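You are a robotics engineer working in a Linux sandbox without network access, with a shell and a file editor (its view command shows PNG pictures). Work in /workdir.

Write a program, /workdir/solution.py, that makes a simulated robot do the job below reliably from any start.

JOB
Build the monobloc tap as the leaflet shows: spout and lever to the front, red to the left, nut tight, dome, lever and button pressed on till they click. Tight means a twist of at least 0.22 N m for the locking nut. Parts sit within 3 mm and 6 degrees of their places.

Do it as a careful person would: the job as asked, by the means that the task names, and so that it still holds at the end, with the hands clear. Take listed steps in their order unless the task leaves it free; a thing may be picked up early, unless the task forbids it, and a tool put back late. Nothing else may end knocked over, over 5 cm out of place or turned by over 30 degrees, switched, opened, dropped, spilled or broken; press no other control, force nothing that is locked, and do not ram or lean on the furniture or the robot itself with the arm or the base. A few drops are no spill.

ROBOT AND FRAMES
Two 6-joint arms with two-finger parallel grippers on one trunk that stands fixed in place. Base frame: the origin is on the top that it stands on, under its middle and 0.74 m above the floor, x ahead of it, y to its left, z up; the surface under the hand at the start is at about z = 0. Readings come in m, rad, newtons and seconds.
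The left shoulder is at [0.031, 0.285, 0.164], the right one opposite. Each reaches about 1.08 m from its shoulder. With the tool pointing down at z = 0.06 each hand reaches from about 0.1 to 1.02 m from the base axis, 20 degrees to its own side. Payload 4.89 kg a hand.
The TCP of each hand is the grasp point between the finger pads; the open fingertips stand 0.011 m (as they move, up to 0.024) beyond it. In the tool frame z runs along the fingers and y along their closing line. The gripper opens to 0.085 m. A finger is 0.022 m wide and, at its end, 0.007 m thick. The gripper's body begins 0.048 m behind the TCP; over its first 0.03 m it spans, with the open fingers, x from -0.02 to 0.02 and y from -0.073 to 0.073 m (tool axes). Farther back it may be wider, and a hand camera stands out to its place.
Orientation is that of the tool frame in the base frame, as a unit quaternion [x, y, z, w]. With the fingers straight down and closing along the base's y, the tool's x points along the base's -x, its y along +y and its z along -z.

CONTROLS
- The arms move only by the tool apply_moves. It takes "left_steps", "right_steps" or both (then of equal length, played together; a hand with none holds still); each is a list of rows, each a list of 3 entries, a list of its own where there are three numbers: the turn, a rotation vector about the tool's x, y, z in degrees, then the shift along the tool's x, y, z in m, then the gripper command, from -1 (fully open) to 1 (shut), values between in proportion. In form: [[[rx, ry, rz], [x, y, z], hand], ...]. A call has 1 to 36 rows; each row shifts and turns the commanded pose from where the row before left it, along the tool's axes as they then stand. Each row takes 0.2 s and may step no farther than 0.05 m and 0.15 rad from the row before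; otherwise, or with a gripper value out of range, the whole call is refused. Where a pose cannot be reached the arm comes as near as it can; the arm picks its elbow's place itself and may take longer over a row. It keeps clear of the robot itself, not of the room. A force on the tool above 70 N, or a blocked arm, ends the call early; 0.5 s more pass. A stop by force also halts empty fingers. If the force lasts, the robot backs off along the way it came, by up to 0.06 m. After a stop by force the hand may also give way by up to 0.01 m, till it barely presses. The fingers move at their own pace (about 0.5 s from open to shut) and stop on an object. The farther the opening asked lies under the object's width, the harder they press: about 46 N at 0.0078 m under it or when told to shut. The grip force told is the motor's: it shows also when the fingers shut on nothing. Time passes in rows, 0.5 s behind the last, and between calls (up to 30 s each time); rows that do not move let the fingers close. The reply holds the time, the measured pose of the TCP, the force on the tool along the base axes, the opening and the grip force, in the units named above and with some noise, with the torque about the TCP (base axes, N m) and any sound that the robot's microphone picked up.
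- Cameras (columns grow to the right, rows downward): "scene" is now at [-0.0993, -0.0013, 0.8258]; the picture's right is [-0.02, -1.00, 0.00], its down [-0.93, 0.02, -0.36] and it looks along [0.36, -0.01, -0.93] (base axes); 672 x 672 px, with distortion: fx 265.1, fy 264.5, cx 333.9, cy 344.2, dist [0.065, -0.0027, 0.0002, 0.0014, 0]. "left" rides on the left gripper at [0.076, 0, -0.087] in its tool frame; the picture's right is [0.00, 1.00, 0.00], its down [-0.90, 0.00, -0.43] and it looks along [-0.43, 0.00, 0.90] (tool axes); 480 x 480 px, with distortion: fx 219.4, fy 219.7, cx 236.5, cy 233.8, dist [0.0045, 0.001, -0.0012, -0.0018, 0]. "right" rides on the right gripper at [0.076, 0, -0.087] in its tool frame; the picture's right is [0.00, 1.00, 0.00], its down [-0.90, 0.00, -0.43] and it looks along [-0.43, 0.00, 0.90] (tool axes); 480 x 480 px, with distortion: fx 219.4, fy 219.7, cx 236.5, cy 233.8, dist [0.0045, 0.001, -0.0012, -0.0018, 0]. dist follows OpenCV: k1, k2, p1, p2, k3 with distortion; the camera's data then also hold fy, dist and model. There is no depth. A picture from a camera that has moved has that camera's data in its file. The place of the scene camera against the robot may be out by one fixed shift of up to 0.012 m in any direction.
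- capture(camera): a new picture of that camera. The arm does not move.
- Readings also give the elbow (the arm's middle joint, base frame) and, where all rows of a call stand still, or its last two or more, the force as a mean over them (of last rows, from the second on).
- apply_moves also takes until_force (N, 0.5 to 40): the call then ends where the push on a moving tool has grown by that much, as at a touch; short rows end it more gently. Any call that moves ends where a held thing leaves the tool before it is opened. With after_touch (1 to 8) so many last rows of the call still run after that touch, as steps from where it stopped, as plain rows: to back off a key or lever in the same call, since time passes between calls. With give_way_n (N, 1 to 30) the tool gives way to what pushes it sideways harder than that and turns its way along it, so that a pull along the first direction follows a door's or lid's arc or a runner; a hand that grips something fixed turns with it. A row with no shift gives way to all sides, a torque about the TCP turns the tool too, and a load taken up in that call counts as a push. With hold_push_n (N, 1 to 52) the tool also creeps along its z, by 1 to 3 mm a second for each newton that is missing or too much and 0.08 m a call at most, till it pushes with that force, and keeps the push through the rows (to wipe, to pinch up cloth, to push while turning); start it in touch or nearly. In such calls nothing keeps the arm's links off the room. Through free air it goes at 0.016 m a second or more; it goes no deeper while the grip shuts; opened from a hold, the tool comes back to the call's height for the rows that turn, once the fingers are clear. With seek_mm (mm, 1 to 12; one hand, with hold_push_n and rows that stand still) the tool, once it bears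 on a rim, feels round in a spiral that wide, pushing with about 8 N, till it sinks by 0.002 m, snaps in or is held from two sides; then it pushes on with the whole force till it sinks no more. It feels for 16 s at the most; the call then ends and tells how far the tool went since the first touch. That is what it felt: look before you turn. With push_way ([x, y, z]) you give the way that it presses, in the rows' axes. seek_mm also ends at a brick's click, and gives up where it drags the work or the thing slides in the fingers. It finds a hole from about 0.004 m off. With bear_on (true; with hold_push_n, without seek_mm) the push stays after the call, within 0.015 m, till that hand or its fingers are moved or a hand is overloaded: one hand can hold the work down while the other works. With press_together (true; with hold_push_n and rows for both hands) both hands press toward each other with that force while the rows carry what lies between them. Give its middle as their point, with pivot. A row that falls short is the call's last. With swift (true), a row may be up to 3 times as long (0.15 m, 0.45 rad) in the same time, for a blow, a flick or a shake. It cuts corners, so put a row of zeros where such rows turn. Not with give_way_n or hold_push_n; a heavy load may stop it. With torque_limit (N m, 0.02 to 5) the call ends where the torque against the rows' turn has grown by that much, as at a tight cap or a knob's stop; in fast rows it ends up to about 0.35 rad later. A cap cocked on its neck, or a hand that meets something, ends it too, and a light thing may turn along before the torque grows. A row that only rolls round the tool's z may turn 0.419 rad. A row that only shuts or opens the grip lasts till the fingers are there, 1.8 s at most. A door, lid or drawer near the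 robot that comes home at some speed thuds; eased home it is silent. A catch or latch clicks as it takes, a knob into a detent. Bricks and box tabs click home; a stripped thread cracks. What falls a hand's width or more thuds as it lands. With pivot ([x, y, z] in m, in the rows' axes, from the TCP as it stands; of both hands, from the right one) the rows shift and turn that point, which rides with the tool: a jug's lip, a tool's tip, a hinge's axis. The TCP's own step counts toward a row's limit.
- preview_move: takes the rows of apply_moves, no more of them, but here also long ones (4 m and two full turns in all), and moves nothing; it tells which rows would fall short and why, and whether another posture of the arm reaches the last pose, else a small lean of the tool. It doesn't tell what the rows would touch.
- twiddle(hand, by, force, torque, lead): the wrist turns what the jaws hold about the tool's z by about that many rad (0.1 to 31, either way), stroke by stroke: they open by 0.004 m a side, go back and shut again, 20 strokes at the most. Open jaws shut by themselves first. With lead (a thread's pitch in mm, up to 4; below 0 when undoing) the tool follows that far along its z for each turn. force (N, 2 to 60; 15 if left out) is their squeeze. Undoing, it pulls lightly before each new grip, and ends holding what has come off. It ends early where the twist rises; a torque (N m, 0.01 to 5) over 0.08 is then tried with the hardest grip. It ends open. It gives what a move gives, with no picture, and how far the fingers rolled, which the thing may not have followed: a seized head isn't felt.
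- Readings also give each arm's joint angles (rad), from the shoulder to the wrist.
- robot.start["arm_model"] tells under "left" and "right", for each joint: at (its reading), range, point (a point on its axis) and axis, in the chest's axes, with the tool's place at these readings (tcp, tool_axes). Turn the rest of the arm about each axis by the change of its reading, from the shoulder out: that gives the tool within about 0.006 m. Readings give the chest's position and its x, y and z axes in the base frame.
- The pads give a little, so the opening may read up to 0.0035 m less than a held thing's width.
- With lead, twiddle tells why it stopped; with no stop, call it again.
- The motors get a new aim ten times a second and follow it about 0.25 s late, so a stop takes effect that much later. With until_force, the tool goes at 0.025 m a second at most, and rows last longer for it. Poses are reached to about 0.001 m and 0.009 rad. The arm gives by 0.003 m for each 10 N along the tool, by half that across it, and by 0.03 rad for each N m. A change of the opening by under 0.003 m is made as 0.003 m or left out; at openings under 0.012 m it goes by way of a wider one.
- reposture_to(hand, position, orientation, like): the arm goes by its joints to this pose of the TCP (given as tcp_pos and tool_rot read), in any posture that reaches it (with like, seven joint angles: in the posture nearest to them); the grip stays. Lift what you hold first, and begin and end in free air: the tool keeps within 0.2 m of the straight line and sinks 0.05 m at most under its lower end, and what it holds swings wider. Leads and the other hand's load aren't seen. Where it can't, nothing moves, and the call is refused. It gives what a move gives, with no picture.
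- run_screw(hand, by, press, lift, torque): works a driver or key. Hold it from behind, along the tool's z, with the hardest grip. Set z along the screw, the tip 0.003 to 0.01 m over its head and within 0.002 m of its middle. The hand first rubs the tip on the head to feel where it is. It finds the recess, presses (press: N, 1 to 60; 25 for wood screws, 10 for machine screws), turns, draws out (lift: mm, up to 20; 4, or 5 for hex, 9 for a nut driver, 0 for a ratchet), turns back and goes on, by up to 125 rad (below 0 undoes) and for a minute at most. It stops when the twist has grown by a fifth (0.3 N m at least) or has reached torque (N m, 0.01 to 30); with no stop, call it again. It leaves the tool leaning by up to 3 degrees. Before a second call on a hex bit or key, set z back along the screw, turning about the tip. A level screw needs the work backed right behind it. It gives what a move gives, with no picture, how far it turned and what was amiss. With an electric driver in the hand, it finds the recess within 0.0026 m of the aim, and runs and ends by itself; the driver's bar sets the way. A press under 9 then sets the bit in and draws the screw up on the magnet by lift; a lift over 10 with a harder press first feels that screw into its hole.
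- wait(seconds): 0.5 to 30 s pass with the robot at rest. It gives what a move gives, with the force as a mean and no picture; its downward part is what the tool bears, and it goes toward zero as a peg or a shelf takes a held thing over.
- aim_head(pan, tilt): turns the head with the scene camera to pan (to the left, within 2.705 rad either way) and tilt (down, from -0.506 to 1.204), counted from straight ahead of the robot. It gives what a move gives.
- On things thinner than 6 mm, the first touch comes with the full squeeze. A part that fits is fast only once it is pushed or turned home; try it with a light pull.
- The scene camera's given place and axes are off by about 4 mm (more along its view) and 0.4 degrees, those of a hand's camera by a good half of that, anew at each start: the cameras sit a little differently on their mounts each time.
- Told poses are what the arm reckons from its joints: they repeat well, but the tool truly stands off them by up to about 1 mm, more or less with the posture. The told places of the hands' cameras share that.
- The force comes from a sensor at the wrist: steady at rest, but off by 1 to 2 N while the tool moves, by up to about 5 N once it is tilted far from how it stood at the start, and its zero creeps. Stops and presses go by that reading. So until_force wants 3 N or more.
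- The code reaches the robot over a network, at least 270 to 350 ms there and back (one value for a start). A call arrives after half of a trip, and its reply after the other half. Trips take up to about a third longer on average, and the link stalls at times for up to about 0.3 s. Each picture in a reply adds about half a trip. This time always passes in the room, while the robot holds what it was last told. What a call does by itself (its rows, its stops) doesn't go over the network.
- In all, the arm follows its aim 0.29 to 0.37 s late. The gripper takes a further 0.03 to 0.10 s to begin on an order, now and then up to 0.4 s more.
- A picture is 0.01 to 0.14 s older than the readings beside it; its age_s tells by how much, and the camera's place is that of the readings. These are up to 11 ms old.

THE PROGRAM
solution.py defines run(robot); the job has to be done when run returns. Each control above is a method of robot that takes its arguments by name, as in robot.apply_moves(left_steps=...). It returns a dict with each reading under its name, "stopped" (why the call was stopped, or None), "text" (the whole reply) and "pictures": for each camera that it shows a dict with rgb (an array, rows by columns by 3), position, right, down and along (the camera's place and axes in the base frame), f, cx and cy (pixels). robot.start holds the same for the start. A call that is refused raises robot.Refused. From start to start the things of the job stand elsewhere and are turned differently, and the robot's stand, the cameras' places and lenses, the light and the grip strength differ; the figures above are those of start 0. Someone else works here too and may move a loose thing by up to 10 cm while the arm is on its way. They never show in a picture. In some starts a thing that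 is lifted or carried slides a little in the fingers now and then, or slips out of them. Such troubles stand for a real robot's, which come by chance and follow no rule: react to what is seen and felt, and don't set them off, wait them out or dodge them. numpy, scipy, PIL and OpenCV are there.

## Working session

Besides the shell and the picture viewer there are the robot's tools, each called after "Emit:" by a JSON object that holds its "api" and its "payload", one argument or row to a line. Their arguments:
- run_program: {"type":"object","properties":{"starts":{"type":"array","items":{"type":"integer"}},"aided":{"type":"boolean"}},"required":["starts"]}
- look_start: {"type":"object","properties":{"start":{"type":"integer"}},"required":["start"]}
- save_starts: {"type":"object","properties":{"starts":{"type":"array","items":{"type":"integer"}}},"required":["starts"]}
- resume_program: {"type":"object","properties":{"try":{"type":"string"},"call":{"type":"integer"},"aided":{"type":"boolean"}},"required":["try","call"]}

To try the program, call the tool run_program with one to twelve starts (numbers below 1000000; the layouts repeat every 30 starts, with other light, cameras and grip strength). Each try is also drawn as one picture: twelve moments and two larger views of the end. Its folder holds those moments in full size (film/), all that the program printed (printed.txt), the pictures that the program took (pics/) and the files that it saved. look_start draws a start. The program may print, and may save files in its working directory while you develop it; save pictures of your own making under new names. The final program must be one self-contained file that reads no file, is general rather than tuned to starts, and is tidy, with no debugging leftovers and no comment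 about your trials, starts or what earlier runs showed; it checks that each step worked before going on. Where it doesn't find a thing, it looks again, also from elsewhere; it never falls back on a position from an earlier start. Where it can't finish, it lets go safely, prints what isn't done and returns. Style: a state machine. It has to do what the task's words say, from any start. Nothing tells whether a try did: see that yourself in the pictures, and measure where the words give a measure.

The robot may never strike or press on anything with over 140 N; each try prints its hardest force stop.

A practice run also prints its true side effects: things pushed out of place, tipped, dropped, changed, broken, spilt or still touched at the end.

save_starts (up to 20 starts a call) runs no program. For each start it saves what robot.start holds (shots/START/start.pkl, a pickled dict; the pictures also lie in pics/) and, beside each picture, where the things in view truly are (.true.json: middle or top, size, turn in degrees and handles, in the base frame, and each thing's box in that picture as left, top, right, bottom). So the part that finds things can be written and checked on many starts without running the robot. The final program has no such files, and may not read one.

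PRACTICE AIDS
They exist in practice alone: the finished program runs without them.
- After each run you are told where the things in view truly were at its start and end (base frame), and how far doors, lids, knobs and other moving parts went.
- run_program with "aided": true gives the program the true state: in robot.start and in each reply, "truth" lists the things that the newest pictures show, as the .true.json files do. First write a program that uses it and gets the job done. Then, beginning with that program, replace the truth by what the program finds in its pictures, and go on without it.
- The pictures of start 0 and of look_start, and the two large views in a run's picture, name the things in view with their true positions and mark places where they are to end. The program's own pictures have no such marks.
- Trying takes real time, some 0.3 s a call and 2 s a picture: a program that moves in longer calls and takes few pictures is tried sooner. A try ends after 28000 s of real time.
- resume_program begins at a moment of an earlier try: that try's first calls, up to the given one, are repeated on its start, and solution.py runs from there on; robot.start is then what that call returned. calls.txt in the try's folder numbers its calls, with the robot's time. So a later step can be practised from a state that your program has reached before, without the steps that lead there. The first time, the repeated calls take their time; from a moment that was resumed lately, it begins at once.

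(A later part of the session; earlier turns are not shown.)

```bash
cd /workdir && cat src/50_hand.py src/55_plan.py
```

```text
# ---------------------------------------------------------------- moving a hand

TRAVEL_MARGINS = (0.018, 0.005)
MEETING_HEIGHT = 0.38
STANDOFF = 0.08


class Trouble(Exception):
    """A step went wrong and has to be taken anew."""


class Lost(Trouble):
    """The part has gone astray, and may have fallen."""


class Hand:
    """One arm with its gripper and camera; it keeps clear of the things that are known on the bench."""

    def __init__(self, robot, name, bench):
        self.robot, self.name, self.bench = robot, name, bench
        self.side = 1 if name == 'left' else -1
        self.easy_yaw = -self.side * 35 * DEG
        self.ready = moved(HAND_DOWN, [0.34, self.side * 0.24, MEETING_HEIGHT])
        self.other = self.tap = self.load = None
        self.mount = np.eye(4)
        self.opening, self.load_width = FULL_OPENING, 0.0
        self.sounds = ''
        self.read(robot.start)
        self.aim = self.rest = self.pose

    def read(self, reply):
        def reading(key):
            return np.array(reply[f'{self.name}_{key}'], float)

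        self.pose = frame(Rotation.from_quat(reading('tool_rot')).as_matrix(), reading('tcp_pos'))
        self.force, self.width = reading('force'), float(reading('gripper_width'))
        self.stop = reply.get('stopped') or ''
        self.sounds += str(reply.get('heard') or '')

    @property
    def heard_click(self):
        return 'snap' in self.sounds or 'click' in self.sounds

    def body_gaps(self, posture, opening):
        """Room to spare between this arm and the robot itself or the wall; negative where a pose is out of reach."""
        points, radii = hand_balls(opening)
        hand, wrist, arm = (posture.place(points), radii), posture.link_balls(6, 8), posture.link_balls(3, 5)
        other = Posture(-self.side, self.other.rest)
        points, radii = hand_balls(FULL_OPENING)
        tool = np.stack([other.place(points)] * 2, axis=2)
        fixed = (np.concatenate([MAST[0], other.links, tool[:, radii > 0.012]], axis=1),
                 np.concatenate([MAST[1], Posture.RADII + 0.015, radii[radii > 0.012] + 0.03]))
        gaps = [capsule_gaps(*hand, posture.links[:, :6], Posture.RADII[:6]),
                capsule_gaps(*wrist, posture.links[:, :4], Posture.RADII[:4] + 0.01),
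                capsule_gaps(*hand, *fixed), capsule_gaps(*wrist, *fixed) - 0.01, capsule_gaps(*arm, *fixed) - 0.01]
        gaps += [self.bench.wall - centres[..., 0] - radii for centres, radii in (hand, wrist)]
        return np.where(posture.reachable, np.hstack(gaps).min(axis=1) - SELF_MARGIN, -1)

    def bench_gaps(self, posture, opening, load=None, things=None, floor=0.0):
        """How far the arm and its load stay from the things on the bench, as far as they stand above a floor."""
        points, radii = hand_balls(opening)
        if load:
            skin = carry(load.pose, load.shape.skin[::len(load.shape.skin) // 120 + 1])
            points, radii = np.vstack([points, skin]), np.concatenate([radii, np.zeros(len(skin))])
        links, link_radii = posture.link_balls(4, 8)
        centres = np.concatenate([posture.place(points), links], axis=1)
        radii = np.concatenate([radii, link_radii + 0.01])
        skin = np.vstack([np.empty((0, 3)), *(thing.skin for thing in (self.bench if things is None else things))])
        nearest = cKDTree(skin[skin[:, 2] > floor + 2 * MM]).query(centres, distance_upper_bound=0.11)[0]
        return np.minimum((centres[..., 2] - radii)[:, radii > 0.01].min(axis=1) - floor, (nearest - radii).min(axis=1))

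    def rows(self, path):
        path = np.concatenate([[self.aim], path])
        turns = rotation_between(path[:-1], path[1:]) / DEG
        shifts = (inverse(path[:-1]) @ path[1:])[:, :3, 3]
        command = float(np.clip(1 - 2 * self.opening / FULL_OPENING, -1, 1))
        return [[rotation.tolist(), offset.tolist(), command] for rotation, offset in zip(turns, shifts)]

    def allowed(self, path):
        """Whether the robot can follow a path; where it passes near itself, the robot is asked."""
        spare = self.body_gaps(Posture(self.side, path), self.width).min()
        if spare < -0.01 or spare > 0.02:
            return spare > 0
        rows = self.rows(path[np.unique(np.linspace(0, len(path) - 1, 36).astype(int))])
        return f'{self.name} hand would fall short' not in self.robot.preview_move(**{f'{self.name}_steps': rows})

    def follow(self, path, **options):
        """Moves through the poses of a path, a row for each; True if a force that was asked for ended it."""
        for first in range(0, len(path), 36):
            piece, before = np.array(path[first:first + 36]), self.aim
            self.read(self.robot.apply_moves(**{f'{self.name}_steps': self.rows(piece)}, **options))
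            self.aim = piece[-1]
            if self.load and ('left the tool' in self.stop or self.width < self.load_width - 4 * MM):
                self.aim, self.load = self.pose, None
                raise Lost('it slipped out of the fingers')
            if 'left the tool' in self.stop:
                self.aim = self.pose
                return self.follow(path[first + distance(piece, self.pose).argmin():], **options)
            if 'as was asked' in self.stop and 'until_force' in options:
                way = unit(piece[-1, :3, 3] - before[:3, 3])
                self.aim = moved(before, way * dot(way, self.pose[:3, 3] - before[:3, 3]))
                return True
            if self.stop or 'hold_push_n' in options or distance(self.aim, self.pose) > 0.02:
                self.aim = self.pose
            if self.stop and not options:
                raise Trouble(f'the {self.name} arm was stopped: {self.stop}')
        return False

    def slide(self, offset, stride=0.025, **options):
        """Moves straight by an offset along the base axes."""
        rows = int(np.linalg.norm(offset) / stride) + 1
        return self.follow(moved(self.aim, np.arange(1, rows + 1)[:, None] / rows * offset), **options)

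    def feel(self, offset, force):
        """Moves slowly by an offset; True if it met that force on the way."""
        return self.slide(offset, 0.005 if np.linalg.norm(offset) > 0.02 else 0.002, until_force=force)

    def grip(self, opening):
        self.opening = min(opening, FULL_OPENING)
        self.follow([self.aim] * 2)

    def close_on(self, hold):
        """Shuts the fingers; False, with the fingers open again, if what they meet isn't as wide as a hold."""
        self.grip(max(hold.width - 9, 0) * MM)
        self.load_width = self.width
        if abs(self.width / MM - hold.width + 1) > 3:
            self.grip(hold.opening)
            return False
        return True

    def route(self, goal):
        """The lowest path to a pose that keeps clear of everything, or None."""
        ends = Posture(self.side, np.array([self.aim, goal]))
        end_gaps, lowest = self.bench_gaps(ends, self.width, self.load), min(self.aim[2, 3], goal[2, 3])
        heights = np.arange(lowest, max(lowest + 0.01, 0.46), 0.04)
        for wanted, height, arc in itertools.product(TRAVEL_MARGINS, heights, (False, True)):
            margins = np.minimum(end_gaps - 3 * MM, wanted)
            corners = [self.aim, *(moved(end, UP * max(height - end[2, 3], 0)) for end in ends.poses), goal]
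            legs = [Posture(self.side, glide(self.side, a, b, 0.015, arc)) for a, b in zip(corners, corners[1:])]
            if all(leg.reachable.all() and self.bench_gaps(leg, self.width, self.load).min() >= margin
                   for leg, margin in zip(legs, (margins[0], margins.min(), margins[1]))):
                legs = [glide(self.side, a, b, 0.025 if self.load else 0.045, arc)
                        for a, b in zip(corners, corners[1:]) if not np.allclose(a, b)] or [goal[None]]
                path = np.concatenate([np.concatenate([leg, leg[-1:]]) for leg in legs])[:-1]
                if self.allowed(path):
                    return path
        return None

    def go(self, goal):
        path = self.route(goal)
        if path is None:
            raise Trouble(f'the {self.name} arm has no free way')
        self.follow(path)
        self.aim = frame(self.aim[:3, :3], self.pose[:3, 3])

    def settle(self, goal, tolerance=0.7 * MM):
        """Takes out what is left between the measured pose and a goal."""
        for gain in (1.0, 0.6, 0.5):
            offset, rotation = goal[:3, 3] - self.pose[:3, 3], rotation_between(self.pose, goal)
            if np.linalg.norm(offset) < tolerance and np.linalg.norm(rotation) < 0.012:
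                return
            gain *= 0.6 if np.linalg.norm(offset) < 2 * MM else 1.0
            self.follow(glide(self.side, self.aim, moved(self.aim @ turn(rotation, gain), gain * offset), 0.02))

    def park(self):
        self.rest = moved(HAND_DOWN, [0.36, self.side * 0.56, 0.36])
        if distance(self.aim, self.rest) > 0.01:
            self.opening = FULL_OPENING
            self.go(self.rest)

    @contextlib.contextmanager
    def minding(self, other):
        """Plans round the other arm as it now stands, away from its resting place."""
        rest, other.rest = other.rest, other.pose
        try:
            yield
        finally:
            other.rest = rest

    def withdraw(self):
        """Backs away from the other hand and parks."""
        if distance(self.pose, self.other.pose) < STANDOFF:
            self.slide(-STANDOFF * self.pose[:3, 2])
        with self.minding(self.other):
            self.go(self.ready)
            self.park()

    def look(self):
        return View(self.robot.capture(camera=self.name)['pictures'][self.name], self.mount, self.width)


# ---------------------------------------------------------------- choosing a grasp

LOOK_HEIGHT = 0.11
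AS_IT_IS = np.pi


@dataclass
class Plan:
    """How to take a part: grasp is the tool's pose in its frame, and spin its yaw on the tap.

    Without a spin the part can't go to the tap from this grasp, and is first set down where it can.
    """
    hand: Hand
    hold: Hold
    grasp: np.ndarray
    spin: float = None


def room_beside(thing, spout):
    """How far a thing lies from under the spout's pipe."""
    pipe_line = carry(spout.pose, np.outer(np.linspace(0.04, 0.17, 27), -X))
    return cKDTree(thing.skin[:, :2]).query(pipe_line[:, :2])[0].min() - 0.01


def taking_costs(hand, hold, thing, picks, others):
    """How awkward it is to come down to some tool poses round a thing; infinite where it can't be done."""
    floor = thing.skin[:, 2].min()
    way = Posture(hand.side, np.concatenate([moved(picks, UP * height) for height in (0, 0.02, 0.05, LOOK_HEIGHT)]))
    end = Posture(hand.side, picks)
    body, room, own = (gaps.reshape(4, -1).min(axis=0) for gaps in (
        hand.body_gaps(way, hold.opening), hand.bench_gaps(way, hold.opening, things=others, floor=floor),
        hand.bench_gaps(way, hold.opening, things=[thing], floor=floor)))
    closing = hand.bench_gaps(end, (hold.width + 7) * MM, things=[thing], floor=floor)
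    possible = (body > 0) & (room > 3 * MM) & (own > 3 * MM) & (closing > MM) & (hold.tip_height(picks) > floor + 0.3 * MM)
    eyes = way.place(CAMERA[None, :3, 3])[:, 0]
    blind = np.any([other.hides(thing.middle, eyes) for other in others], axis=0).reshape(4, -1).mean(axis=0)
    costs = (2 * ramp(room, 0.015, 0) + ramp(body, 0.03, 0) + 0.1 * np.abs(end.roll) + blind
             + np.linalg.norm(picks[:, :3, 3] - SHOULDER * [1, hand.side, 1], axis=1))
    return np.where(possible, costs, np.inf)


def fitting_plans(hand, part, thing, others):
    """(cost, plan) for the grasps that can take a part straight to the tap."""
    hold = part.holds[0]
    grasps = hold.grasps()[0]
    yaws = heading(grasps @ HAND_DOWN)
    spins = 0 * yaws if part.keyed else hand.easy_yaw - yaws
    picks = thing.pose @ grasps
    costs = taking_costs(hand, hold, thing, picks, others) + np.where(picks[:, 2, 2] < -0.6, 0, np.inf)
    beside = [other for other in others if other.shape is not BLOCK and other not in hand.bench.built]
    for height in (part.snug, 0.21):
        posture = Posture(hand.side, moved(hand.tap, UP * height) @ turn(UP, spins) @ grasps)
        free = (hand.body_gaps(posture, hold.opening) > 0) & (hand.bench_gaps(posture, hold.opening, things=beside) > 0.008)
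        costs = np.where(free, costs, np.inf)
    axis_behind_fingers = inverse(grasps)[:, 0, 3] < -0.02
    costs = costs + 0.3 * np.abs(wrap(yaws + spins - hand.easy_yaw)) + 4 * axis_behind_fingers
    return [(cost, Plan(hand, hold, grasp, spin)) for cost, grasp, spin in zip(costs, grasps, spins) if cost < np.inf]


def righted(part, hold, grasps, rest):
    """Tool poses that stand a held part over the origin, tipped by rest at the most, and how far it has to drop there."""
    up = part.stances[-1].pose[2, :3] @ grasps[:, :3, :3]
    angles = np.maximum(np.arccos(np.clip(-up[:, 2], -1, 1)) - rest, 0)
    tools = HAND_DOWN @ frame(Rotation.from_rotvec(unit(np.cross(UP, up) + 1e-6 * Y) * angles[:, None]).as_matrix())
    held = tools @ inverse(grasps)
    bottom = (held[:, 2, :3] @ part.shape.spots.T).min(axis=1) + held[:, 2, 3]
    lowest = np.minimum(bottom, hold.tip_height(tools) - MM)
    middle = held[:, :2, :3] @ part.shape.middle + held[:, :2, 3]
    return moved(tools, -np.column_stack([middle, lowest])), bottom - lowest


def set_down_pose(hand, part, hold, grasp, rest, near, without=None):
    """A tool pose that sets a held part down on a free spot near a place, where it can well be taken anew; or None."""
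    others = hand.bench.besides(without)
    spots = np.column_stack(combinations(np.arange(0.16, 0.53, 0.03), np.arange(-0.45, 0.46, 0.03), [0.0]))
    room = cKDTree(np.vstack([other.skin for other in others]) * [1, 1, 0]).query(spots)[0] - min(part.shape.radius, 0.05)
    handy = np.hypot(spots[:, 0] - SHOULDER[0], SHOULDER[1] - np.abs(spots[:, 1])) > 0.31
    costs = np.linalg.norm(spots - near, axis=1) + 0.5 * ramp(room, 0.09 if rest else 0.06, 0.02)
    spots = spots[np.argsort(np.where(handy & (room > 0.02), costs, np.inf))[:50:2]]
    spot, yaw = combinations(range(len(spots)), np.arange(-180, 180, 30) * DEG)
    poses = moved(turn(UP, yaw) @ righted(part, hold, grasp[None], rest)[0], spots[spot])
    load, free = Thing(part.shape, inverse(grasp)), True
    for height in (0, 0.05):
        posture = Posture(hand.side, moved(poses, UP * height))
        free = free & (hand.body_gaps(posture, hold.opening) > 0.005) & (
            hand.bench_gaps(posture, hold.opening, load, others) > 0.008)
    costs = 0.1 * spot + 0.3 * np.abs(posture.roll - Posture(hand.side, hand.aim).roll)
    poses, takers = poses[free][np.argsort(costs[free])], (hand, hand.other)
    for pose in poses[:60:6] if rest == AS_IT_IS else poses[:30]:
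        stood = Thing(part.shape, pose @ load.pose)
        if rest == AS_IT_IS:
            if any(moving_plans(taker, part, stood, part.rests[-1]) for taker in takers):
                return pose
        elif rest or any(cost < 4 for taker in takers for cost, _ in fitting_plans(taker, part, stood, others)):
            return pose
    return next(iter(poses), None) if rest == AS_IT_IS else None


def moving_plans(hand, part, thing, rest):
    """(cost, plan) for the grasps from which a part can be set down elsewhere, tipped by rest at the most."""
    plans, floor = [], thing.skin[:, 2].min()
    for rank, hold in enumerate(part.holds):
        grasps, costs = hold.grasps(range(-180, 180, 10), (0, -4, 4, -7.5, 7.5), (hold.depth, hold.depth / 2 + 1, 3))
        picks = thing.pose @ grasps
        keep = (picks[:, 2, 2] < -0.4) & (hold.tip_height(picks) > floor + 0.3 * MM) & Posture(hand.side, picks).reachable
        if keep.any():
            grasps, costs, picks = grasps[keep], costs[keep], picks[keep]
            places, drops = righted(part, hold, grasps, rest)
            clear = hand.bench_gaps(Posture(hand.side, moved(places, [0.5, 0, 0])), hold.opening, things=[]) > 0.008
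            costs = costs + 0.3 * rank + 1.5 * ((np.pi - tilt(picks)) ** 2 + (np.pi - tilt(places)) ** 2) + 200 * drops
            usable = np.flatnonzero(clear & (drops < 5 * MM) & (hand.body_gaps(Posture(hand.side, picks), hold.opening) > 0))
            best = usable[np.argsort(costs[usable])[:200]]
            if len(best):
                costs = costs[best] + taking_costs(hand, hold, thing, picks[best], hand.bench.besides(thing))
                plans += [(cost, Plan(hand, hold, grasp)) for cost, grasp in zip(costs, grasps[best]) if cost < np.inf]
    return plans


def taking_over(hand, part, hold, grasp):
    """The plan by which the other hand takes a part from above while this one holds it; or None."""
    busy, busy_radii = hand_balls(hold.width * MM)
    busy, skin, plans = np.stack([carry(grasp, busy)] * 2, axis=1)[None], cKDTree(part.shape.skin), []
    for free in part.holds:
        grasps, costs = free.grasps(depths=np.linspace(free.depth, 1.5, 4))
        for opening, back in ((free.width * MM, 0), ((free.width + 7) * MM, 0), (free.opening, 0.02)):
            points, radii = hand_balls(opening)
            centres = Posture(hand.side, grasps).place(points - back * UP)
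            gaps = capsule_gaps(centres, radii, busy, busy_radii).min(axis=1)
            clear = opening == free.width * MM or (skin.query(centres)[0] - radii).min(axis=1) > MM
            costs = np.where(clear & (gaps > 3 * MM), costs + 0.2 * ramp(gaps, 0.015, 0), np.inf)
        plans.append((costs.min(), Plan(hand.other, free, grasps[costs.argmin()])))
    cost, plan = min(plans, key=lambda entry: entry[0])
    return plan if cost < np.inf else None


def meeting_pose(giver, grasp, plan):
    """The pose in which a hand holds out a part for the other one to take it by a plan; or None."""
    ahead, swing, pitch, roll = combinations((0.29, 0.36), *(np.array(angles) * DEG for angles in (
        (-40, -25, -10, 10, 25, 40), (65, 90, 115), range(0, 360, 30))))
    poses = moved(turn(UP, swing) @ turn(X, giver.side * pitch) @ turn(UP, roll), np.outer(ahead, X) + MEETING_HEIGHT * UP)
    ends = [(hand, poses @ tool @ shift(z=-back))
            for hand, tool in ((giver, grasp), (plan.hand, plan.grasp)) for back in (0, STANDOFF)]

    def spare(hand, tools):
        posture = Posture(hand.side, tools)
        return np.minimum(hand.body_gaps(posture, FULL_OPENING), hand.bench_gaps(posture, FULL_OPENING) - 0.02)

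    costs = 0
    for hand, tools in ends:
        joints = Posture(hand.side, tools).joints
        costs = costs + ramp(spare(hand, tools), 0.06, 0) + 0.2 * np.abs(joints[:, 5]) + np.cos(joints[:, 4]) ** 4
    return next((poses[best] for best in np.argsort(costs)[:40] if all(
        spare(hand, glide(hand.side, hand.ready, tools[best], 0.02)).min() > 0 for hand, tools in ends)), None)


def choose_plan(hands, part, thing):
    """The best way to take a part: to fit it, else to stand it up, else to hand it over, else to move it; or None."""
    def first_possible(plans, leads_on=lambda plan: True, tries=12):
        for _, plan in sorted(plans, key=lambda entry: entry[0])[:tries]:
            if leads_on(plan) and plan.hand.route(moved(thing.pose @ plan.grasp, UP * LOOK_HEIGHT)) is not None:
                return plan
        return None

    def moving(rest):
        return [entry for hand in hands for entry in moving_plans(hand, part, thing, rest)]

    best = first_possible([entry for hand in hands for entry in fitting_plans(hand, part, thing, hand.bench.besides(thing))])
    gains = tilt(thing.pose) - part.rests
    for rest in part.rests[(gains < 125 * DEG) & ((gains > 25 * DEG) | (part.rests == 0))]:
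        best = best or first_possible(moving(rest), lambda plan: set_down_pose(
            plan.hand, part, plan.hold, plan.grasp, rest, thing.middle, thing) is not None)
    plans = [] if best else moving(AS_IT_IS)
    return best or first_possible(plans, lambda plan: taking_over(plan.hand, part, plan.hold, plan.grasp), 60) or first_possible(plans)


def look_pose(hand, place, range_, unlike=None):
    """A tool pose from which the hand's camera sees a place from above, by a ray unlike a given one; or None."""
    yaw, pitch, off_centre = combinations(*(np.array(angles) * DEG for angles in (
        range(-150, 181, 30), (0, 12, 25, -12), (0, 12, 25))))
    tools = turn(UP, yaw) @ turn(Y, pitch) @ HAND_DOWN
    rays = (tools @ turn(Y, off_centre - 25 * DEG))[:, :3, 2]
    tools = moved(tools, place - range_ * rays - tools[:, :3, :3] @ CAMERA[:3, 3])
    posture = Posture(hand.side, tools)
    eyes = (tools @ CAMERA)[:, :3, 3]
    free = ((hand.body_gaps(posture, FULL_OPENING) > 0) & (hand.bench_gaps(posture, FULL_OPENING) > 0.025)
            & (tools[:, 2, 3] > 0.13) & (rays[:, 2] < -0.8))
    costs = 0.3 * np.abs(posture.roll - Posture(hand.side, hand.aim).roll) + np.abs(pitch) + off_centre / 2
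    if unlike is not None:
        costs = costs + 20 * np.maximum(rays @ unlike - 0.8, 0)
    for best in np.flatnonzero(free)[np.argsort(costs[free])][:10]:
        if not any(thing.hides(eyes[best], place[None])[0] for thing in hand.bench.fixtures) and hand.route(tools[best]) is not None:
            return tools[best]
    return None
```

```bash
cd /workdir && sed -n 1,260p src/60_job.py
```

```text
# ---------------------------------------------------------------- the job

SURVEY_SPOTS = ((0.47, 0.24), (0.26, 0.19))
BLOCK_LEEWAY = np.array([10 * MM, 10 * MM, 0, 0, 0, 5 * DEG])
MOUNT_LEEWAY = np.array([2 * MM] * 3 + [0.25 * DEG] * 3)
TROUBLES_A_PART = 8
STEPS_A_PART = 70
NUT_TORQUE = 0.32
PUSHES = (25, 38, 52)


class Job:
    """A state machine: each state is a method that does one step and returns the state to go on with."""

    def __init__(self, robot):
        self.robot, self.bench = robot, Bench()
        left, right = self.hands = [Hand(robot, name, self.bench) for name in ('left', 'right')]
        left.other, right.other = right, left
        self.hand = left
        self.todo = list(PARTS)
        self.plan = self.placed = None
        self.last_seen, self.doubted = np.array([0.3, 0.0, 0.0]), np.zeros(3)
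        self.fallen = self.offered = False
        self.troubles = self.steps = 0
        self.survey_views = []

    def run(self):
        state = self.survey
        while state and self.troubles < TROUBLES_A_PART and self.steps < STEPS_A_PART:
            self.steps += 1
            try:
                state = state()
            except (Trouble, self.robot.Refused) as trouble:
                print(f'{self.part.name if self.todo else "last check"}: {trouble}')
                self.troubles += 1
                if isinstance(trouble, Lost):
                    self.last_seen, self.fallen = self.hand.pose[:3, 3], True
                state = self.recover
        if state:
            self.give_up()

    # ---- helpers

    @property
    def part(self):
        return self.todo[0]

    @property
    def target(self):
        """Where the part at hand is believed to lie, or None."""
        return min((thing for thing in self.bench.loose if thing.shape is self.part.shape),
                   key=lambda thing: np.linalg.norm(thing.middle - self.last_seen), default=None)

    @property
    def height(self):
        """The height of the held part's origin."""
        return (self.hand.pose @ self.hand.load.pose)[2, 3]

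    @property
    def viewing_height(self):
        """The height of the tool from which the part is looked at on the tap."""
        return max(self.bench.tap_top, self.part.snug + min(self.part.shape.high[2], 0.07)) + 0.05

    def tool_at(self, height):
        """The tool pose that holds the part on the tap's axis at a height."""
        return moved(self.hand.tap, UP * height) @ turn(UP, self.plan.spin) @ inverse(self.hand.load.pose)

    def sits_on_tap(self, thing):
        """Whether the part at hand has gone down the tap as far as it does by itself."""
        return self.bench.on_axis(thing, 5 * MM) and tilt(thing.pose) < 8 * DEG and thing.pose[2, 3] < self.part.snug + 8 * MM

    def use(self, hand):
        """Makes a hand the working one, with the other out of its way."""
        if hand is not self.hand:
            self.hand.park()
            self.hand = hand
        return hand

    def scan(self, views):
        self.bench.scan(views, self.todo, self.part if self.fallen else None)

    def look_at(self, place, range_, unlike=None):
        """A picture of a place by the hand that suits it best, or None."""
        for hand in sorted(self.hands, key=lambda hand: -hand.side * place[1] - 0.15 * (hand is self.hand)):
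            pose = look_pose(hand, place, range_, unlike)
            if pose is not None:
                self.use(hand).opening = FULL_OPENING
                hand.go(pose)
                return hand.look()
        return None

    def look_at_spout(self):
        """Looks which way the fitted spout points, and returns its yaw on the tap."""
        spout = self.bench.spout
        view = self.look_at(spout.middle + 0.04 * UP, 0.24)
        if view is None:
            raise Trouble("the spout can't be seen")
        seat = moved(self.hand.tap, UP * spout.pose[2, 3])
        others = self.bench.besides(spout)
        seen = likeliest(SPOUT, seat @ turn(UP, np.arange(-100, 101, 2) * DEG), [view], others)
        seen = refit(seen, [view], others)
        self.note('spout', view, seen)
        if seen.merit < FOUND:
            raise Trouble("the spout doesn't show on the tap")
        yaw = heading(inverse(seat) @ seen.pose)
        spout.pose = seat @ turn(UP, yaw)
        return yaw

    def swivel(self, start, goal):
        """Takes the fitted spout by its pipe and turns it from one yaw to another."""
        spout, grasps = self.bench.spout, SWIVEL_HOLD.grasps()[0]
        yaws, ways = np.linspace(start, goal, int(abs(goal - start) / (3 * DEG)) + 2), []
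        for hand, grasp in itertools.product(self.hands, grasps):
            path = moved(hand.tap, UP * spout.pose[2, 3]) @ turn(UP, yaws) @ grasp
            posture = Posture(hand.side, path)
            clear = hand.bench_gaps(posture, SWIVEL_HOLD.opening, things=self.bench.besides(spout))
            if hand.body_gaps(posture, SWIVEL_HOLD.opening).min() > 0 and clear.min() > 5 * MM and np.ptp(posture.roll) < np.pi:
                ways.append((taking_costs(hand, SWIVEL_HOLD, spout, path[:1], self.bench.besides(spout))[0] - 0.5 * (hand is self.hand), hand, path))
        cost, hand, path = min(ways, key=lambda way: way[0], default=(np.inf, None, None))
        if cost == np.inf:
            raise Trouble('no hand can swivel the spout')
        self.use(hand).opening = SWIVEL_HOLD.opening
        hand.go(moved(path[0], UP * 0.05))
        hand.settle(moved(path[0], UP * 0.05), MM)
        if hand.feel(-UP * 0.05, 7):
            raise Trouble('the fingers met something beside the spout')
        hand.grip((SWIVEL_HOLD.width - 4) * MM)
        hand.follow(hand.aim @ inverse(path[0]) @ path[1:], until_force=25)
        hand.grip(SWIVEL_HOLD.opening)
        spout.pose = spout.pose @ turn(UP, goal - start)
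        hand.slide(UP * 0.08)

    def miss(self, thing, why):
        """Gives up a belief about where the part lies."""
        self.bench.loose.remove(thing)
        self.bench.ruled_out.append(thing)
        raise Lost(why)

    def let_go(self):
        self.hand.load = None
        self.hand.grip(self.plan.hold.opening)

    def inspect_load(self):
        """Looks how the part sits in the fingers; True if it has slid."""
        hand = self.hand
        view, tool = hand.look(), hand.pose
        held = Thing(hand.load.shape, tool @ hand.load.pose)

        def change(thing):
            return thing.middle - held.middle, np.linalg.norm(rotation_between(held.pose, thing.pose))

        def worth(thing):
            offset, angle = change(thing)
            return thing.merit - 2 * np.linalg.norm(offset) - 0.08 * angle

        near = fit(held, [view], IN_FINGERS, reach=3, axes=tool[:3, :3])
        pads = tool @ shift(z=tip_reach(hand.width) - self.plan.hold.depth * MM)
        seen = max([replace(near, merit=score(near, [view])), *search_in_hand(held, view, pads)], key=worth)
        offset, angle = change(seen)
        across = np.linalg.norm(np.cross(offset, unit(held.middle - view.eye)))
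        slid = seen.merit > FOUND and (across > 1.6 * MM or np.linalg.norm(offset) > 4 * MM or angle > 3.5 * DEG)
        self.note('inspect', view, held, seen, slid)
        if slid:
            hand.load = Thing(held.shape, inverse(tool) @ seen.pose)
        return slid

    def note(self, *a):
        pass

    # ---- states: getting to know the bench

    def survey(self):
        """Looks over the bench with both hands and finds the things that stand on it."""
        for hand in self.hands:
            hand.park()
        self.survey_views = []
        for hand in self.hands:
            self.use(hand)
            for x, y in SURVEY_SPOTS:
                hand.go(moved(HAND_DOWN, [x + 0.015 * self.troubles, hand.side * (y - 0.04 * self.troubles), 0.31]))
                self.survey_views.append((hand, hand.look()))
        if not self.bench.find_fixtures([view for _, view in self.survey_views]):
            raise Trouble("the tap's body doesn't show")
        return self.calibrate

    def calibrate(self):
        """Views the tap's body from three sides with each hand, to fix its place and the camera's seat on that hand."""
        for hand in self.hands[::-1]:
            self.use(hand)
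            block, views = self.bench.fixtures[0], []
            for yaw in hand.easy_yaw + np.array([-80, 80, 0]) * hand.side * DEG:
                hand.go(moved(turn(UP, yaw) @ HAND_DOWN, block.pose[:3, 3] + 0.2 * UP))
                views.append(hand.look())
            for reach in (8, 4, 2):
                block = fit(block, views, BLOCK_LEEWAY, reach=reach, mount_leeway=MOUNT_LEEWAY)
            self.note('calibrated', block, edge_score(block, views))
            if edge_score(block, views) < 0.45:
                raise Trouble("the tap's body isn't seen clearly")
            hand.mount, hand.tap = inverse(views[0].told) @ views[0].pose, block.pose
            self.bench.fixtures[0] = block
        for hand, view in self.survey_views:
            view.pose = view.told @ hand.mount
        self.scan([view for _, view in self.survey_views])
        self.troubles = 0
        return self.approach

    def locate(self):
        """Looks for the part, beginning where it was last seen, and makes sure of it from two sides."""
        spots = np.column_stack(combinations((0.14, 0.32, 0.5), (-0.48, -0.24, 0, 0.24, 0.48), [0.0]))
        spots = sorted(spots, key=lambda spot: np.linalg.norm(spot - self.last_seen))
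        for spot in (self.last_seen * [1, 1, 0], *spots):
            view = self.look_at(spot, 0.32 + 0.01 * self.troubles)
            if view:
                self.scan([view])
            if self.target:
                place = self.target.middle
                first = self.look_at(place, 0.25) or view
                second = first and self.look_at(place, 0.25, unit(place - first.eye))
                self.scan([view for view in (first, second) if view])
                if self.target and self.target.merit > FOUND + 0.03:
                    self.fallen = False
                    return self.adopt if self.sits_on_tap(self.target) else self.approach
                self.bench.loose = [thing for thing in self.bench.loose if thing is not self.target]
        self.fallen, self.bench.ruled_out = True, []
        raise Trouble("it doesn't show anywhere")

    # ---- states: handling a part

    def approach(self):
        """Brings a hand over the part and looks whether it still lies there."""
        if not self.target:
            return self.locate
        self.last_seen = self.target.middle
        if self.bench.spout and self.last_seen[2] < 0.1 and room_beside(self.target, self.bench.spout) < 0.03:
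            return self.uncover
        plan = self.plan = choose_plan(self.hands, self.part, self.target)
        if plan is None:
            self.bench.loose.remove(self.target)
            self.fallen = True
            raise Trouble('no hand can take it where it lies')
        pick = self.target.pose @ plan.grasp
        self.use(plan.hand).opening = plan.hold.opening
        self.hand.go(moved(pick, UP * LOOK_HEIGHT))
        self.scan([self.hand.look()])
        if not self.target:
            return self.locate
        now = self.target.pose @ plan.grasp
        if distance(pick, now) > 0.006 or np.linalg.norm(rotation_between(pick, now)) > 12 * DEG:
            return self.approach
        if taking_costs(self.hand, plan.hold, self.target, now[None], self.bench.besides(self.target))[0] == np.inf:
            return self.approach
        return self.take

    def uncover(self):
        """Swivels the fitted spout away from over the part."""
        start = self.look_at_spout()
        seat = self.bench.spout.pose @ turn(UP, -start)

        def worth(yaw):
            spout = Thing(SPOUT, seat @ turn(UP, yaw))
```

```bash
cd /workdir && sed -n 260,500p src/60_job.py; cat dev/spy.py
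```

```text
            spout = Thing(SPOUT, seat @ turn(UP, yaw))
            return (10 * min(room_beside(self.target, spout), 0.07) - 0.01 * abs(yaw)
                    + sum(min(room_beside(thing, spout), 0.04) for thing in self.bench.loose))

        self.swivel(start, max(np.arange(-75, 76, 15) * DEG, key=worth))
        return self.approach

    def take(self):
        """Comes down round the part, looks once more, grips it and lifts it."""
        hand, plan, before = self.hand, self.plan, self.target
        others = self.bench.besides(before)
        hand.settle(moved(before.pose @ plan.grasp, UP * LOOK_HEIGHT), 2 * MM)
        if hand.feel(-UP * (LOOK_HEIGHT - MM), 7):
            self.miss(before, 'the fingers met something on the way down')
        view = hand.look()
        thing = refit(before, [view], others, reach=6)
        self.note('take', before, thing, view)
        if edge_score(thing, [view], others) < 0.27 or np.linalg.norm(thing.middle - before.middle) > 6 * MM:
            if share_in_view(before, view, others) > 0.4 and np.linalg.norm(before.middle - self.doubted) > 4 * MM:
                self.doubted = before.middle
                hand.slide(UP * LOOK_HEIGHT)
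                return self.approach
            thing = before
        pick = thing.pose @ plan.grasp
        hand.settle(pick)
        if not hand.close_on(plan.hold):
            self.miss(before, "the fingers didn't close on it")
        off_centre = (inverse(hand.pose) @ pick)[:3, 3] * [1, 0, 1]
        hand.load = Thing(thing.shape, moved(inverse(plan.grasp), off_centre))
        self.bench.loose.remove(before)
        self.offered = False
        hand.slide(UP * (0.02 + self.bench.on_axis(thing, 0.02) * max(self.bench.tap_top - self.height, 0)), 0.01)
        return self.set_down if plan.spin is None else self.bring

    def set_down(self):
        """Sets the part down on a free spot, as upright as the hand can, to take it anew from there."""
        hand, part, hold = self.hand, self.part, self.plan.hold
        for _ in range(3):
            for rest in (*part.rests, AS_IT_IS):
                if rest == AS_IT_IS and not self.offered and taking_over(hand, part, hold, inverse(hand.load.pose)):
                    return self.hand_over
                pose = set_down_pose(hand, part, hold, inverse(hand.load.pose), rest, hand.pose[:3, 3] * [1, 1, 0])
                if pose is not None and hand.route(moved(pose, UP * 0.02)) is not None:
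                    break
            else:
                raise Trouble('there is no free spot for it')
            hand.go(moved(pose, UP * 0.02))
            if not self.inspect_load():
                break
        hand.feel(-UP * 0.022, 4)
        self.last_seen, self.fallen = carry(hand.pose, hand.load.middle), rest > 0 or self.troubles > 0
        self.let_go()
        hand.slide(UP * LOOK_HEIGHT)
        self.scan([hand.look()])
        return self.locate if self.fallen else self.approach

    def hand_over(self):
        """Holds out a part that is upside down, for the other hand to take it from its top."""
        giver, taker = self.hand, self.hand.other
        self.offered = True
        giver.go(giver.ready)
        for _ in range(3):
            grasp = inverse(giver.load.pose)
            plan = taking_over(giver, self.part, self.plan.hold, grasp)
            meeting = plan and meeting_pose(giver, grasp, plan)
            if meeting is None:
                raise Trouble("the hands can't meet")
            giver.go(meeting @ grasp)
            if not self.inspect_load():
                break
        pick = giver.pose @ giver.load.pose @ plan.grasp
        taker.opening = plan.hold.opening
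        try:
            with taker.minding(giver):
                taker.go(taker.ready)
                taker.go(pick @ shift(z=-STANDOFF))
            taker.settle(pick @ shift(z=-STANDOFF))
            if taker.feel(STANDOFF * pick[:3, 2], 6):
                raise Trouble('the hands met each other')
            taker.settle(pick)
            if not taker.close_on(plan.hold):
                raise Trouble("the other hand didn't close on it")
            self.let_go()
            self.hand, self.plan, taker.load = taker, plan, Thing(self.part.shape, inverse(plan.grasp))
        finally:
            self.hand.other.withdraw()
            self.hand.go(self.hand.ready)
        return self.set_down

    def bring(self):
        """Carries the part over the tap and lines it up with the axis, as it now sits in the fingers."""
        hand, hover = self.hand, self.bench.tap_top + 0.02
        for _ in range(3):
            if np.pi - tilt(self.tool_at(hover)) > 15 * DEG:
                return self.set_down
            hand.go(self.tool_at(hover))
            if not self.inspect_load():
                break
        hand.settle(self.tool_at(hover))
        hand.sounds = ''
        return self.insert

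    def insert(self):
        """Lowers the part onto the tap, feeling for the way where it meets a rim, and lets it go."""
        hand, part = self.hand, self.part
        touched = hand.feel(UP * (part.snug - (0 if part.slides_on else 5 * MM) - self.height), 5)
        self.note('felt', touched, self.height)
        if touched and self.height > part.snug + 2 * MM:
            hand.follow([hand.aim] * 3, hold_push_n=8, seek_mm=5, push_way=(-hand.pose[2, :3]).tolist())
            self.note('sought', self.height)
        if self.height > part.snug + (0.03 if part.slides_on else 7 * MM):
            hand.slide(UP * (self.bench.tap_top + 0.02 - self.height))
            self.troubles += 1
            return self.bring if self.troubles % 3 else self.set_down
        self.placed = Thing(part.shape, hand.pose @ hand.load.pose)
        self.let_go()
        hand.slide(UP * (self.viewing_height - hand.pose[2, 3]))
        return self.examine

    def adopt(self):
        """Brings a hand over a part that has dropped onto the tap by itself."""
        self.placed = self.target
        self.bench.loose.remove(self.placed)
        self.hand.go(moved(self.hand.tap, UP * self.viewing_height) @ turn(UP, self.hand.easy_yaw) @ HAND_DOWN)
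        self.hand.sounds = ''
        return self.examine

    def examine(self):
        """Looks whether the part has gone down the tap and faces the right way."""
        hand, part = self.hand, self.part
        hand.grip(FULL_OPENING)
        views, solid = [hand.look()], self.bench.fixtures + self.bench.built
        upright = hand.tap @ turn(UP, heading(inverse(hand.tap) @ self.placed.pose))
        heights = np.arange(part.seat, self.bench.tap_top + 2 * MM, 1.5 * MM)
        seen = likeliest(part.shape, moved(upright, np.outer(heights, UP)), views, solid)
        seen = turned_best(refit(seen, views, solid), views, solid)
        seen = self.placed = right_side_up(seen, views, solid) if self.troubles else seen
        self.note('examine', views[0], seen, seen.pose[2, 3])
        if seen.merit < FOUND:
            raise Lost("it doesn't show on the tap")
        askew = part.keyed and part.shape is not SPOUT and abs(heading(inverse(hand.tap) @ seen.pose)) > 3.5 * DEG
        if askew or not self.sits_on_tap(seen):
            return self.take_off
        return self.screw if part.screws else self.press if part.crown else self.next_part

    def take_off(self):
        """Counts a part that sits wrongly on the tap as loose again."""
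        print(f'{self.part.name}: it sits wrongly and is taken off again')
        self.troubles += 1
        self.bench.loose.append(self.placed)
        self.last_seen = self.placed.middle
        return self.approach

    def twiddle(self, by, **options):
        """Turns the nut between the fingers; True if it came tight."""
        hand = self.hand
        hand.read(self.robot.twiddle(hand=hand.name, by=by, force=25, lead=np.copysign(1.5, by), **options))
        hand.aim = hand.pose
        self.note('twiddled', hand.stop)
        return 'torque asked' in hand.stop

    def screw(self):
        """Takes the nut by its flats and turns it down till it is tight."""
        hand, part, hold = self.hand, self.part, self.part.holds[0]
        grasps = moved(hand.tap, UP * part.snug) @ turn(UP, heading(inverse(hand.tap) @ self.placed.pose)) @ hold.grasps()[0]
        pose = grasps[np.linalg.norm(rotation_between(hand.pose, grasps), axis=1).argmin()]
        hand.opening = hold.opening
        hand.settle(moved(pose, UP * 0.03), 2 * MM)
        if hand.feel(-UP * 0.03, 7):
            raise Lost('the fingers met something on the way down')
        hand.settle(pose)
        tight = any(self.twiddle(24, torque=NUT_TORQUE) for _ in range(3))
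        hand.grip(hold.opening)
        hand.slide(UP * 0.035)
        return self.press if tight else self.take_off

    def press(self):
        """Feels with the fingertips how deep the part sits, and presses it home if it is one that clicks."""
        hand, part = self.hand, self.part
        upright = hand.tap @ turn(UP, heading(inverse(hand.tap) @ hand.pose @ HAND_DOWN)) @ HAND_DOWN
        reach = part.crown + tip_reach(part.press_opening)
        hand.grip(part.press_opening)
        hand.settle(moved(upright, UP * (part.snug + 0.012 + reach)))
        touched = hand.feel(UP * (part.seat + reach - 5 * MM - hand.pose[2, 3]), 5)
        proud = hand.pose[2, 3] - reach - part.seat
        self.note('touched', touched, proud)
        for push in PUSHES:
            if part.clicks and touched and proud < 5 * MM and not hand.heard_click:
                hand.follow([hand.aim] * 8, hold_push_n=push)
                self.note('pressed', push, hand.pose[2, 3] - reach - part.seat, hand.sounds)
        hand.slide(UP * 0.04)
        if not touched:
            raise Lost("it isn't on the tap")
        home = hand.heard_click if part.clicks else proud < 2 * MM
        return self.next_part if home else self.take_off

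    def next_part(self):
        seat = moved(self.hand.tap, UP * self.part.seat)
        self.bench.built.append(Thing(self.part.shape, seat @ turn(UP, heading(inverse(seat) @ self.placed.pose))))
        self.todo.pop(0)
        self.troubles = self.steps = 0
        self.fallen, self.bench.ruled_out = False, []
        return self.approach if self.todo else self.align

    def align(self):
        """Turns the spout to the front, unless it points there."""
        yaw = self.look_at_spout()
        if abs(yaw) < 1.5 * DEG:
            return self.finish
        self.swivel(yaw, 0)
        self.troubles += 1
        return self.align

    # ---- states: ending and getting out of trouble

    def recover(self):
        """Gets the hand clear after a trouble and takes the step up again."""
        hand = self.hand
        if not all(hand.tap is not None for hand in self.hands):
            return self.survey
        hand.slide(UP * max(0.24 - hand.pose[2, 3], 0.001))
        return self.set_down if hand.load else self.locate if self.todo else self.align

    def finish(self):
        self.hand.park()
        print('The tap is built.')

    def give_up(self):
        """Sets down what is held, gets the hand clear and tells what is left."""
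        for step in (self.recover, self.set_down, self.hand.park):
            with contextlib.suppress(Trouble, self.robot.Refused):
                if self.hand.load or step != self.set_down:
                    step()
        print('Not done: ' + (', '.join(part.name for part in self.todo) or 'turning the spout to the front'))


def run(robot):
    Job(robot).run()
import builtins as _b, time as _t, pickle as _pk, traceback as _tb
_SH={'chrome base ring':BASE_RING,'bearing ring':BEARING_RING,'swivel spout':SPOUT,'tap cartridge':CARTRIDGE,'locking nut':NUT,'chrome dome':DOME,'tap lever':LEVER,'red and blue button':BUTTON,'spout rest':REST,'mixer tap carton':CARTON,'leaflet':LEAFLET,'block':BLOCK}
_NM={v:k for k,v in _SH.items()}
_CAP=750
_log=open('log.txt','w'); _ev=[]; _st={'n':0,'pic':0,'t':0,'truth':[]}
def _w(*a): _b.print(*a,file=_log,flush=True)
def print(*a): _b.print('[%d]'%_st['n'],*a); _w('PRINT',*a)
def _f(x):
    if isinstance(x,Thing): return '%s(%s y%.1f t%.1f m%.2f%s)'%(_NM[x.shape].split()[-1] if x.shape is not BASE_RING else 'base',' '.join('%.1f'%v for v in x.middle/MM),heading(x.pose)/DEG,tilt(x.pose)/DEG,x.merit,'' if x.level else ' L')
    if isinstance(x,View): return 'pic%d'%x.n
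    if isinstance(x,(float,np.floating)): return '%.4f'%x
    if isinstance(x,np.ndarray) and x.ndim==1: return '['+' '.join('%.4f'%v for v in x)+']'
    if isinstance(x,(list,tuple)): return '['+' '.join(map(_f,x))+']'
    return str(x)
def _p(x):
    if isinstance(x,Thing): return ('thing',_NM[x.shape],x.pose,x.level,x.merit)
    if isinstance(x,View): return ('view',x.n,x.pose,x.op)
    if isinstance(x,(list,tuple)): return [_p(y) for y in x]
    return x
def _truth(shape): return ' '.join('TRUE(%s y%.0f t%.0f)'%(' '.join('%.0f'%(v/MM) for v in t['centre']),wrap(t['yaw']+90,360),t.get('tilt',0)) for t in _st['truth'] if _SH.get(t['name']) is shape)
class _Spy:
    def __init__(s,r): s.r=r; s.start=r.start; s.Refused=r.Refused
    def __getattr__(s,k):
        def call(**kw):
            _st['n']+=1
            if _st['n']>_CAP: raise SystemError('call cap')
            try: o=getattr(s.r,k)(**kw)
            except s.Refused as e: _w('  #%d %s REFUSED %s'%(_st['n'],k,e)); raise
            if k=='capture':
                _st['pic']+=1
                if 'truth' in o: _st['truth']=o['truth']
            elif k!='preview_move':
                h=kw.get('hand') or ('left' if 'left_steps' in kw else 'right'); rows=kw.get(h+'_steps',[])
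                _w('  #%d t%.0f %s %s%d %s -> %s F%s T%s w%.1f %s %s'%(_st['n'],o['time_s'],'' if k=='apply_moves' else k,h[0],len(rows),{a:b for a,b in kw.items() if 'steps' not in a and a not in('hand','push_way')} or '',
                   ' '.join('%.1f'%(v/MM) for v in o[h+'_tcp_pos']),np.round(o[h+'_force'],1).tolist(),np.round(o[h+'_wrist_torque'],2).tolist(),o[h+'_gripper_width']/MM,o.get('heard') or '',(o.get('stopped') or '')[:90]))
            return o
        return call
def _note(self,label,*a):
    _w(label.upper(),*map(_f,a),_truth(self.part.shape) if self.todo else '')
    _ev.append((label,self.part.name if self.todo else '',_st['pic'],_p(a),_p(list(self.bench)),self.hand.pose,self.hand.mount,_st['truth']))
    _pk.dump(_ev,open('events.pkl','wb'))
Job.note=_note
_look=Hand.look
def _lk(self):
    v=_look(self); v.n=_st['pic']; v.op=self.width; return v
Hand.look=_lk
_scan=Job.scan
def _sc(self,views):
    t=_t.process_time(); _scan(self,views); self.note('scan',views,self.bench.loose,round(_t.process_time()-t,1))
Job.scan=_sc
def _wrap(name):
    f=getattr(Job,name)
    def g(self):
        _w('== %s %s #%d cpu%.0f'%(name,self.part.name if self.todo else '',_st['n'],_t.process_time())); return f(self)
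    setattr(Job,name,g)
for _n in 'survey calibrate locate approach take set_down bring insert screw examine press recover finish give_up align uncover adopt take_off hand_over'.split():
    if hasattr(Job,_n): _wrap(_n)
def run(robot):
    try: Job(_Spy(robot)).run()
    except Exception: _w(_tb.format_exc()); raise
```

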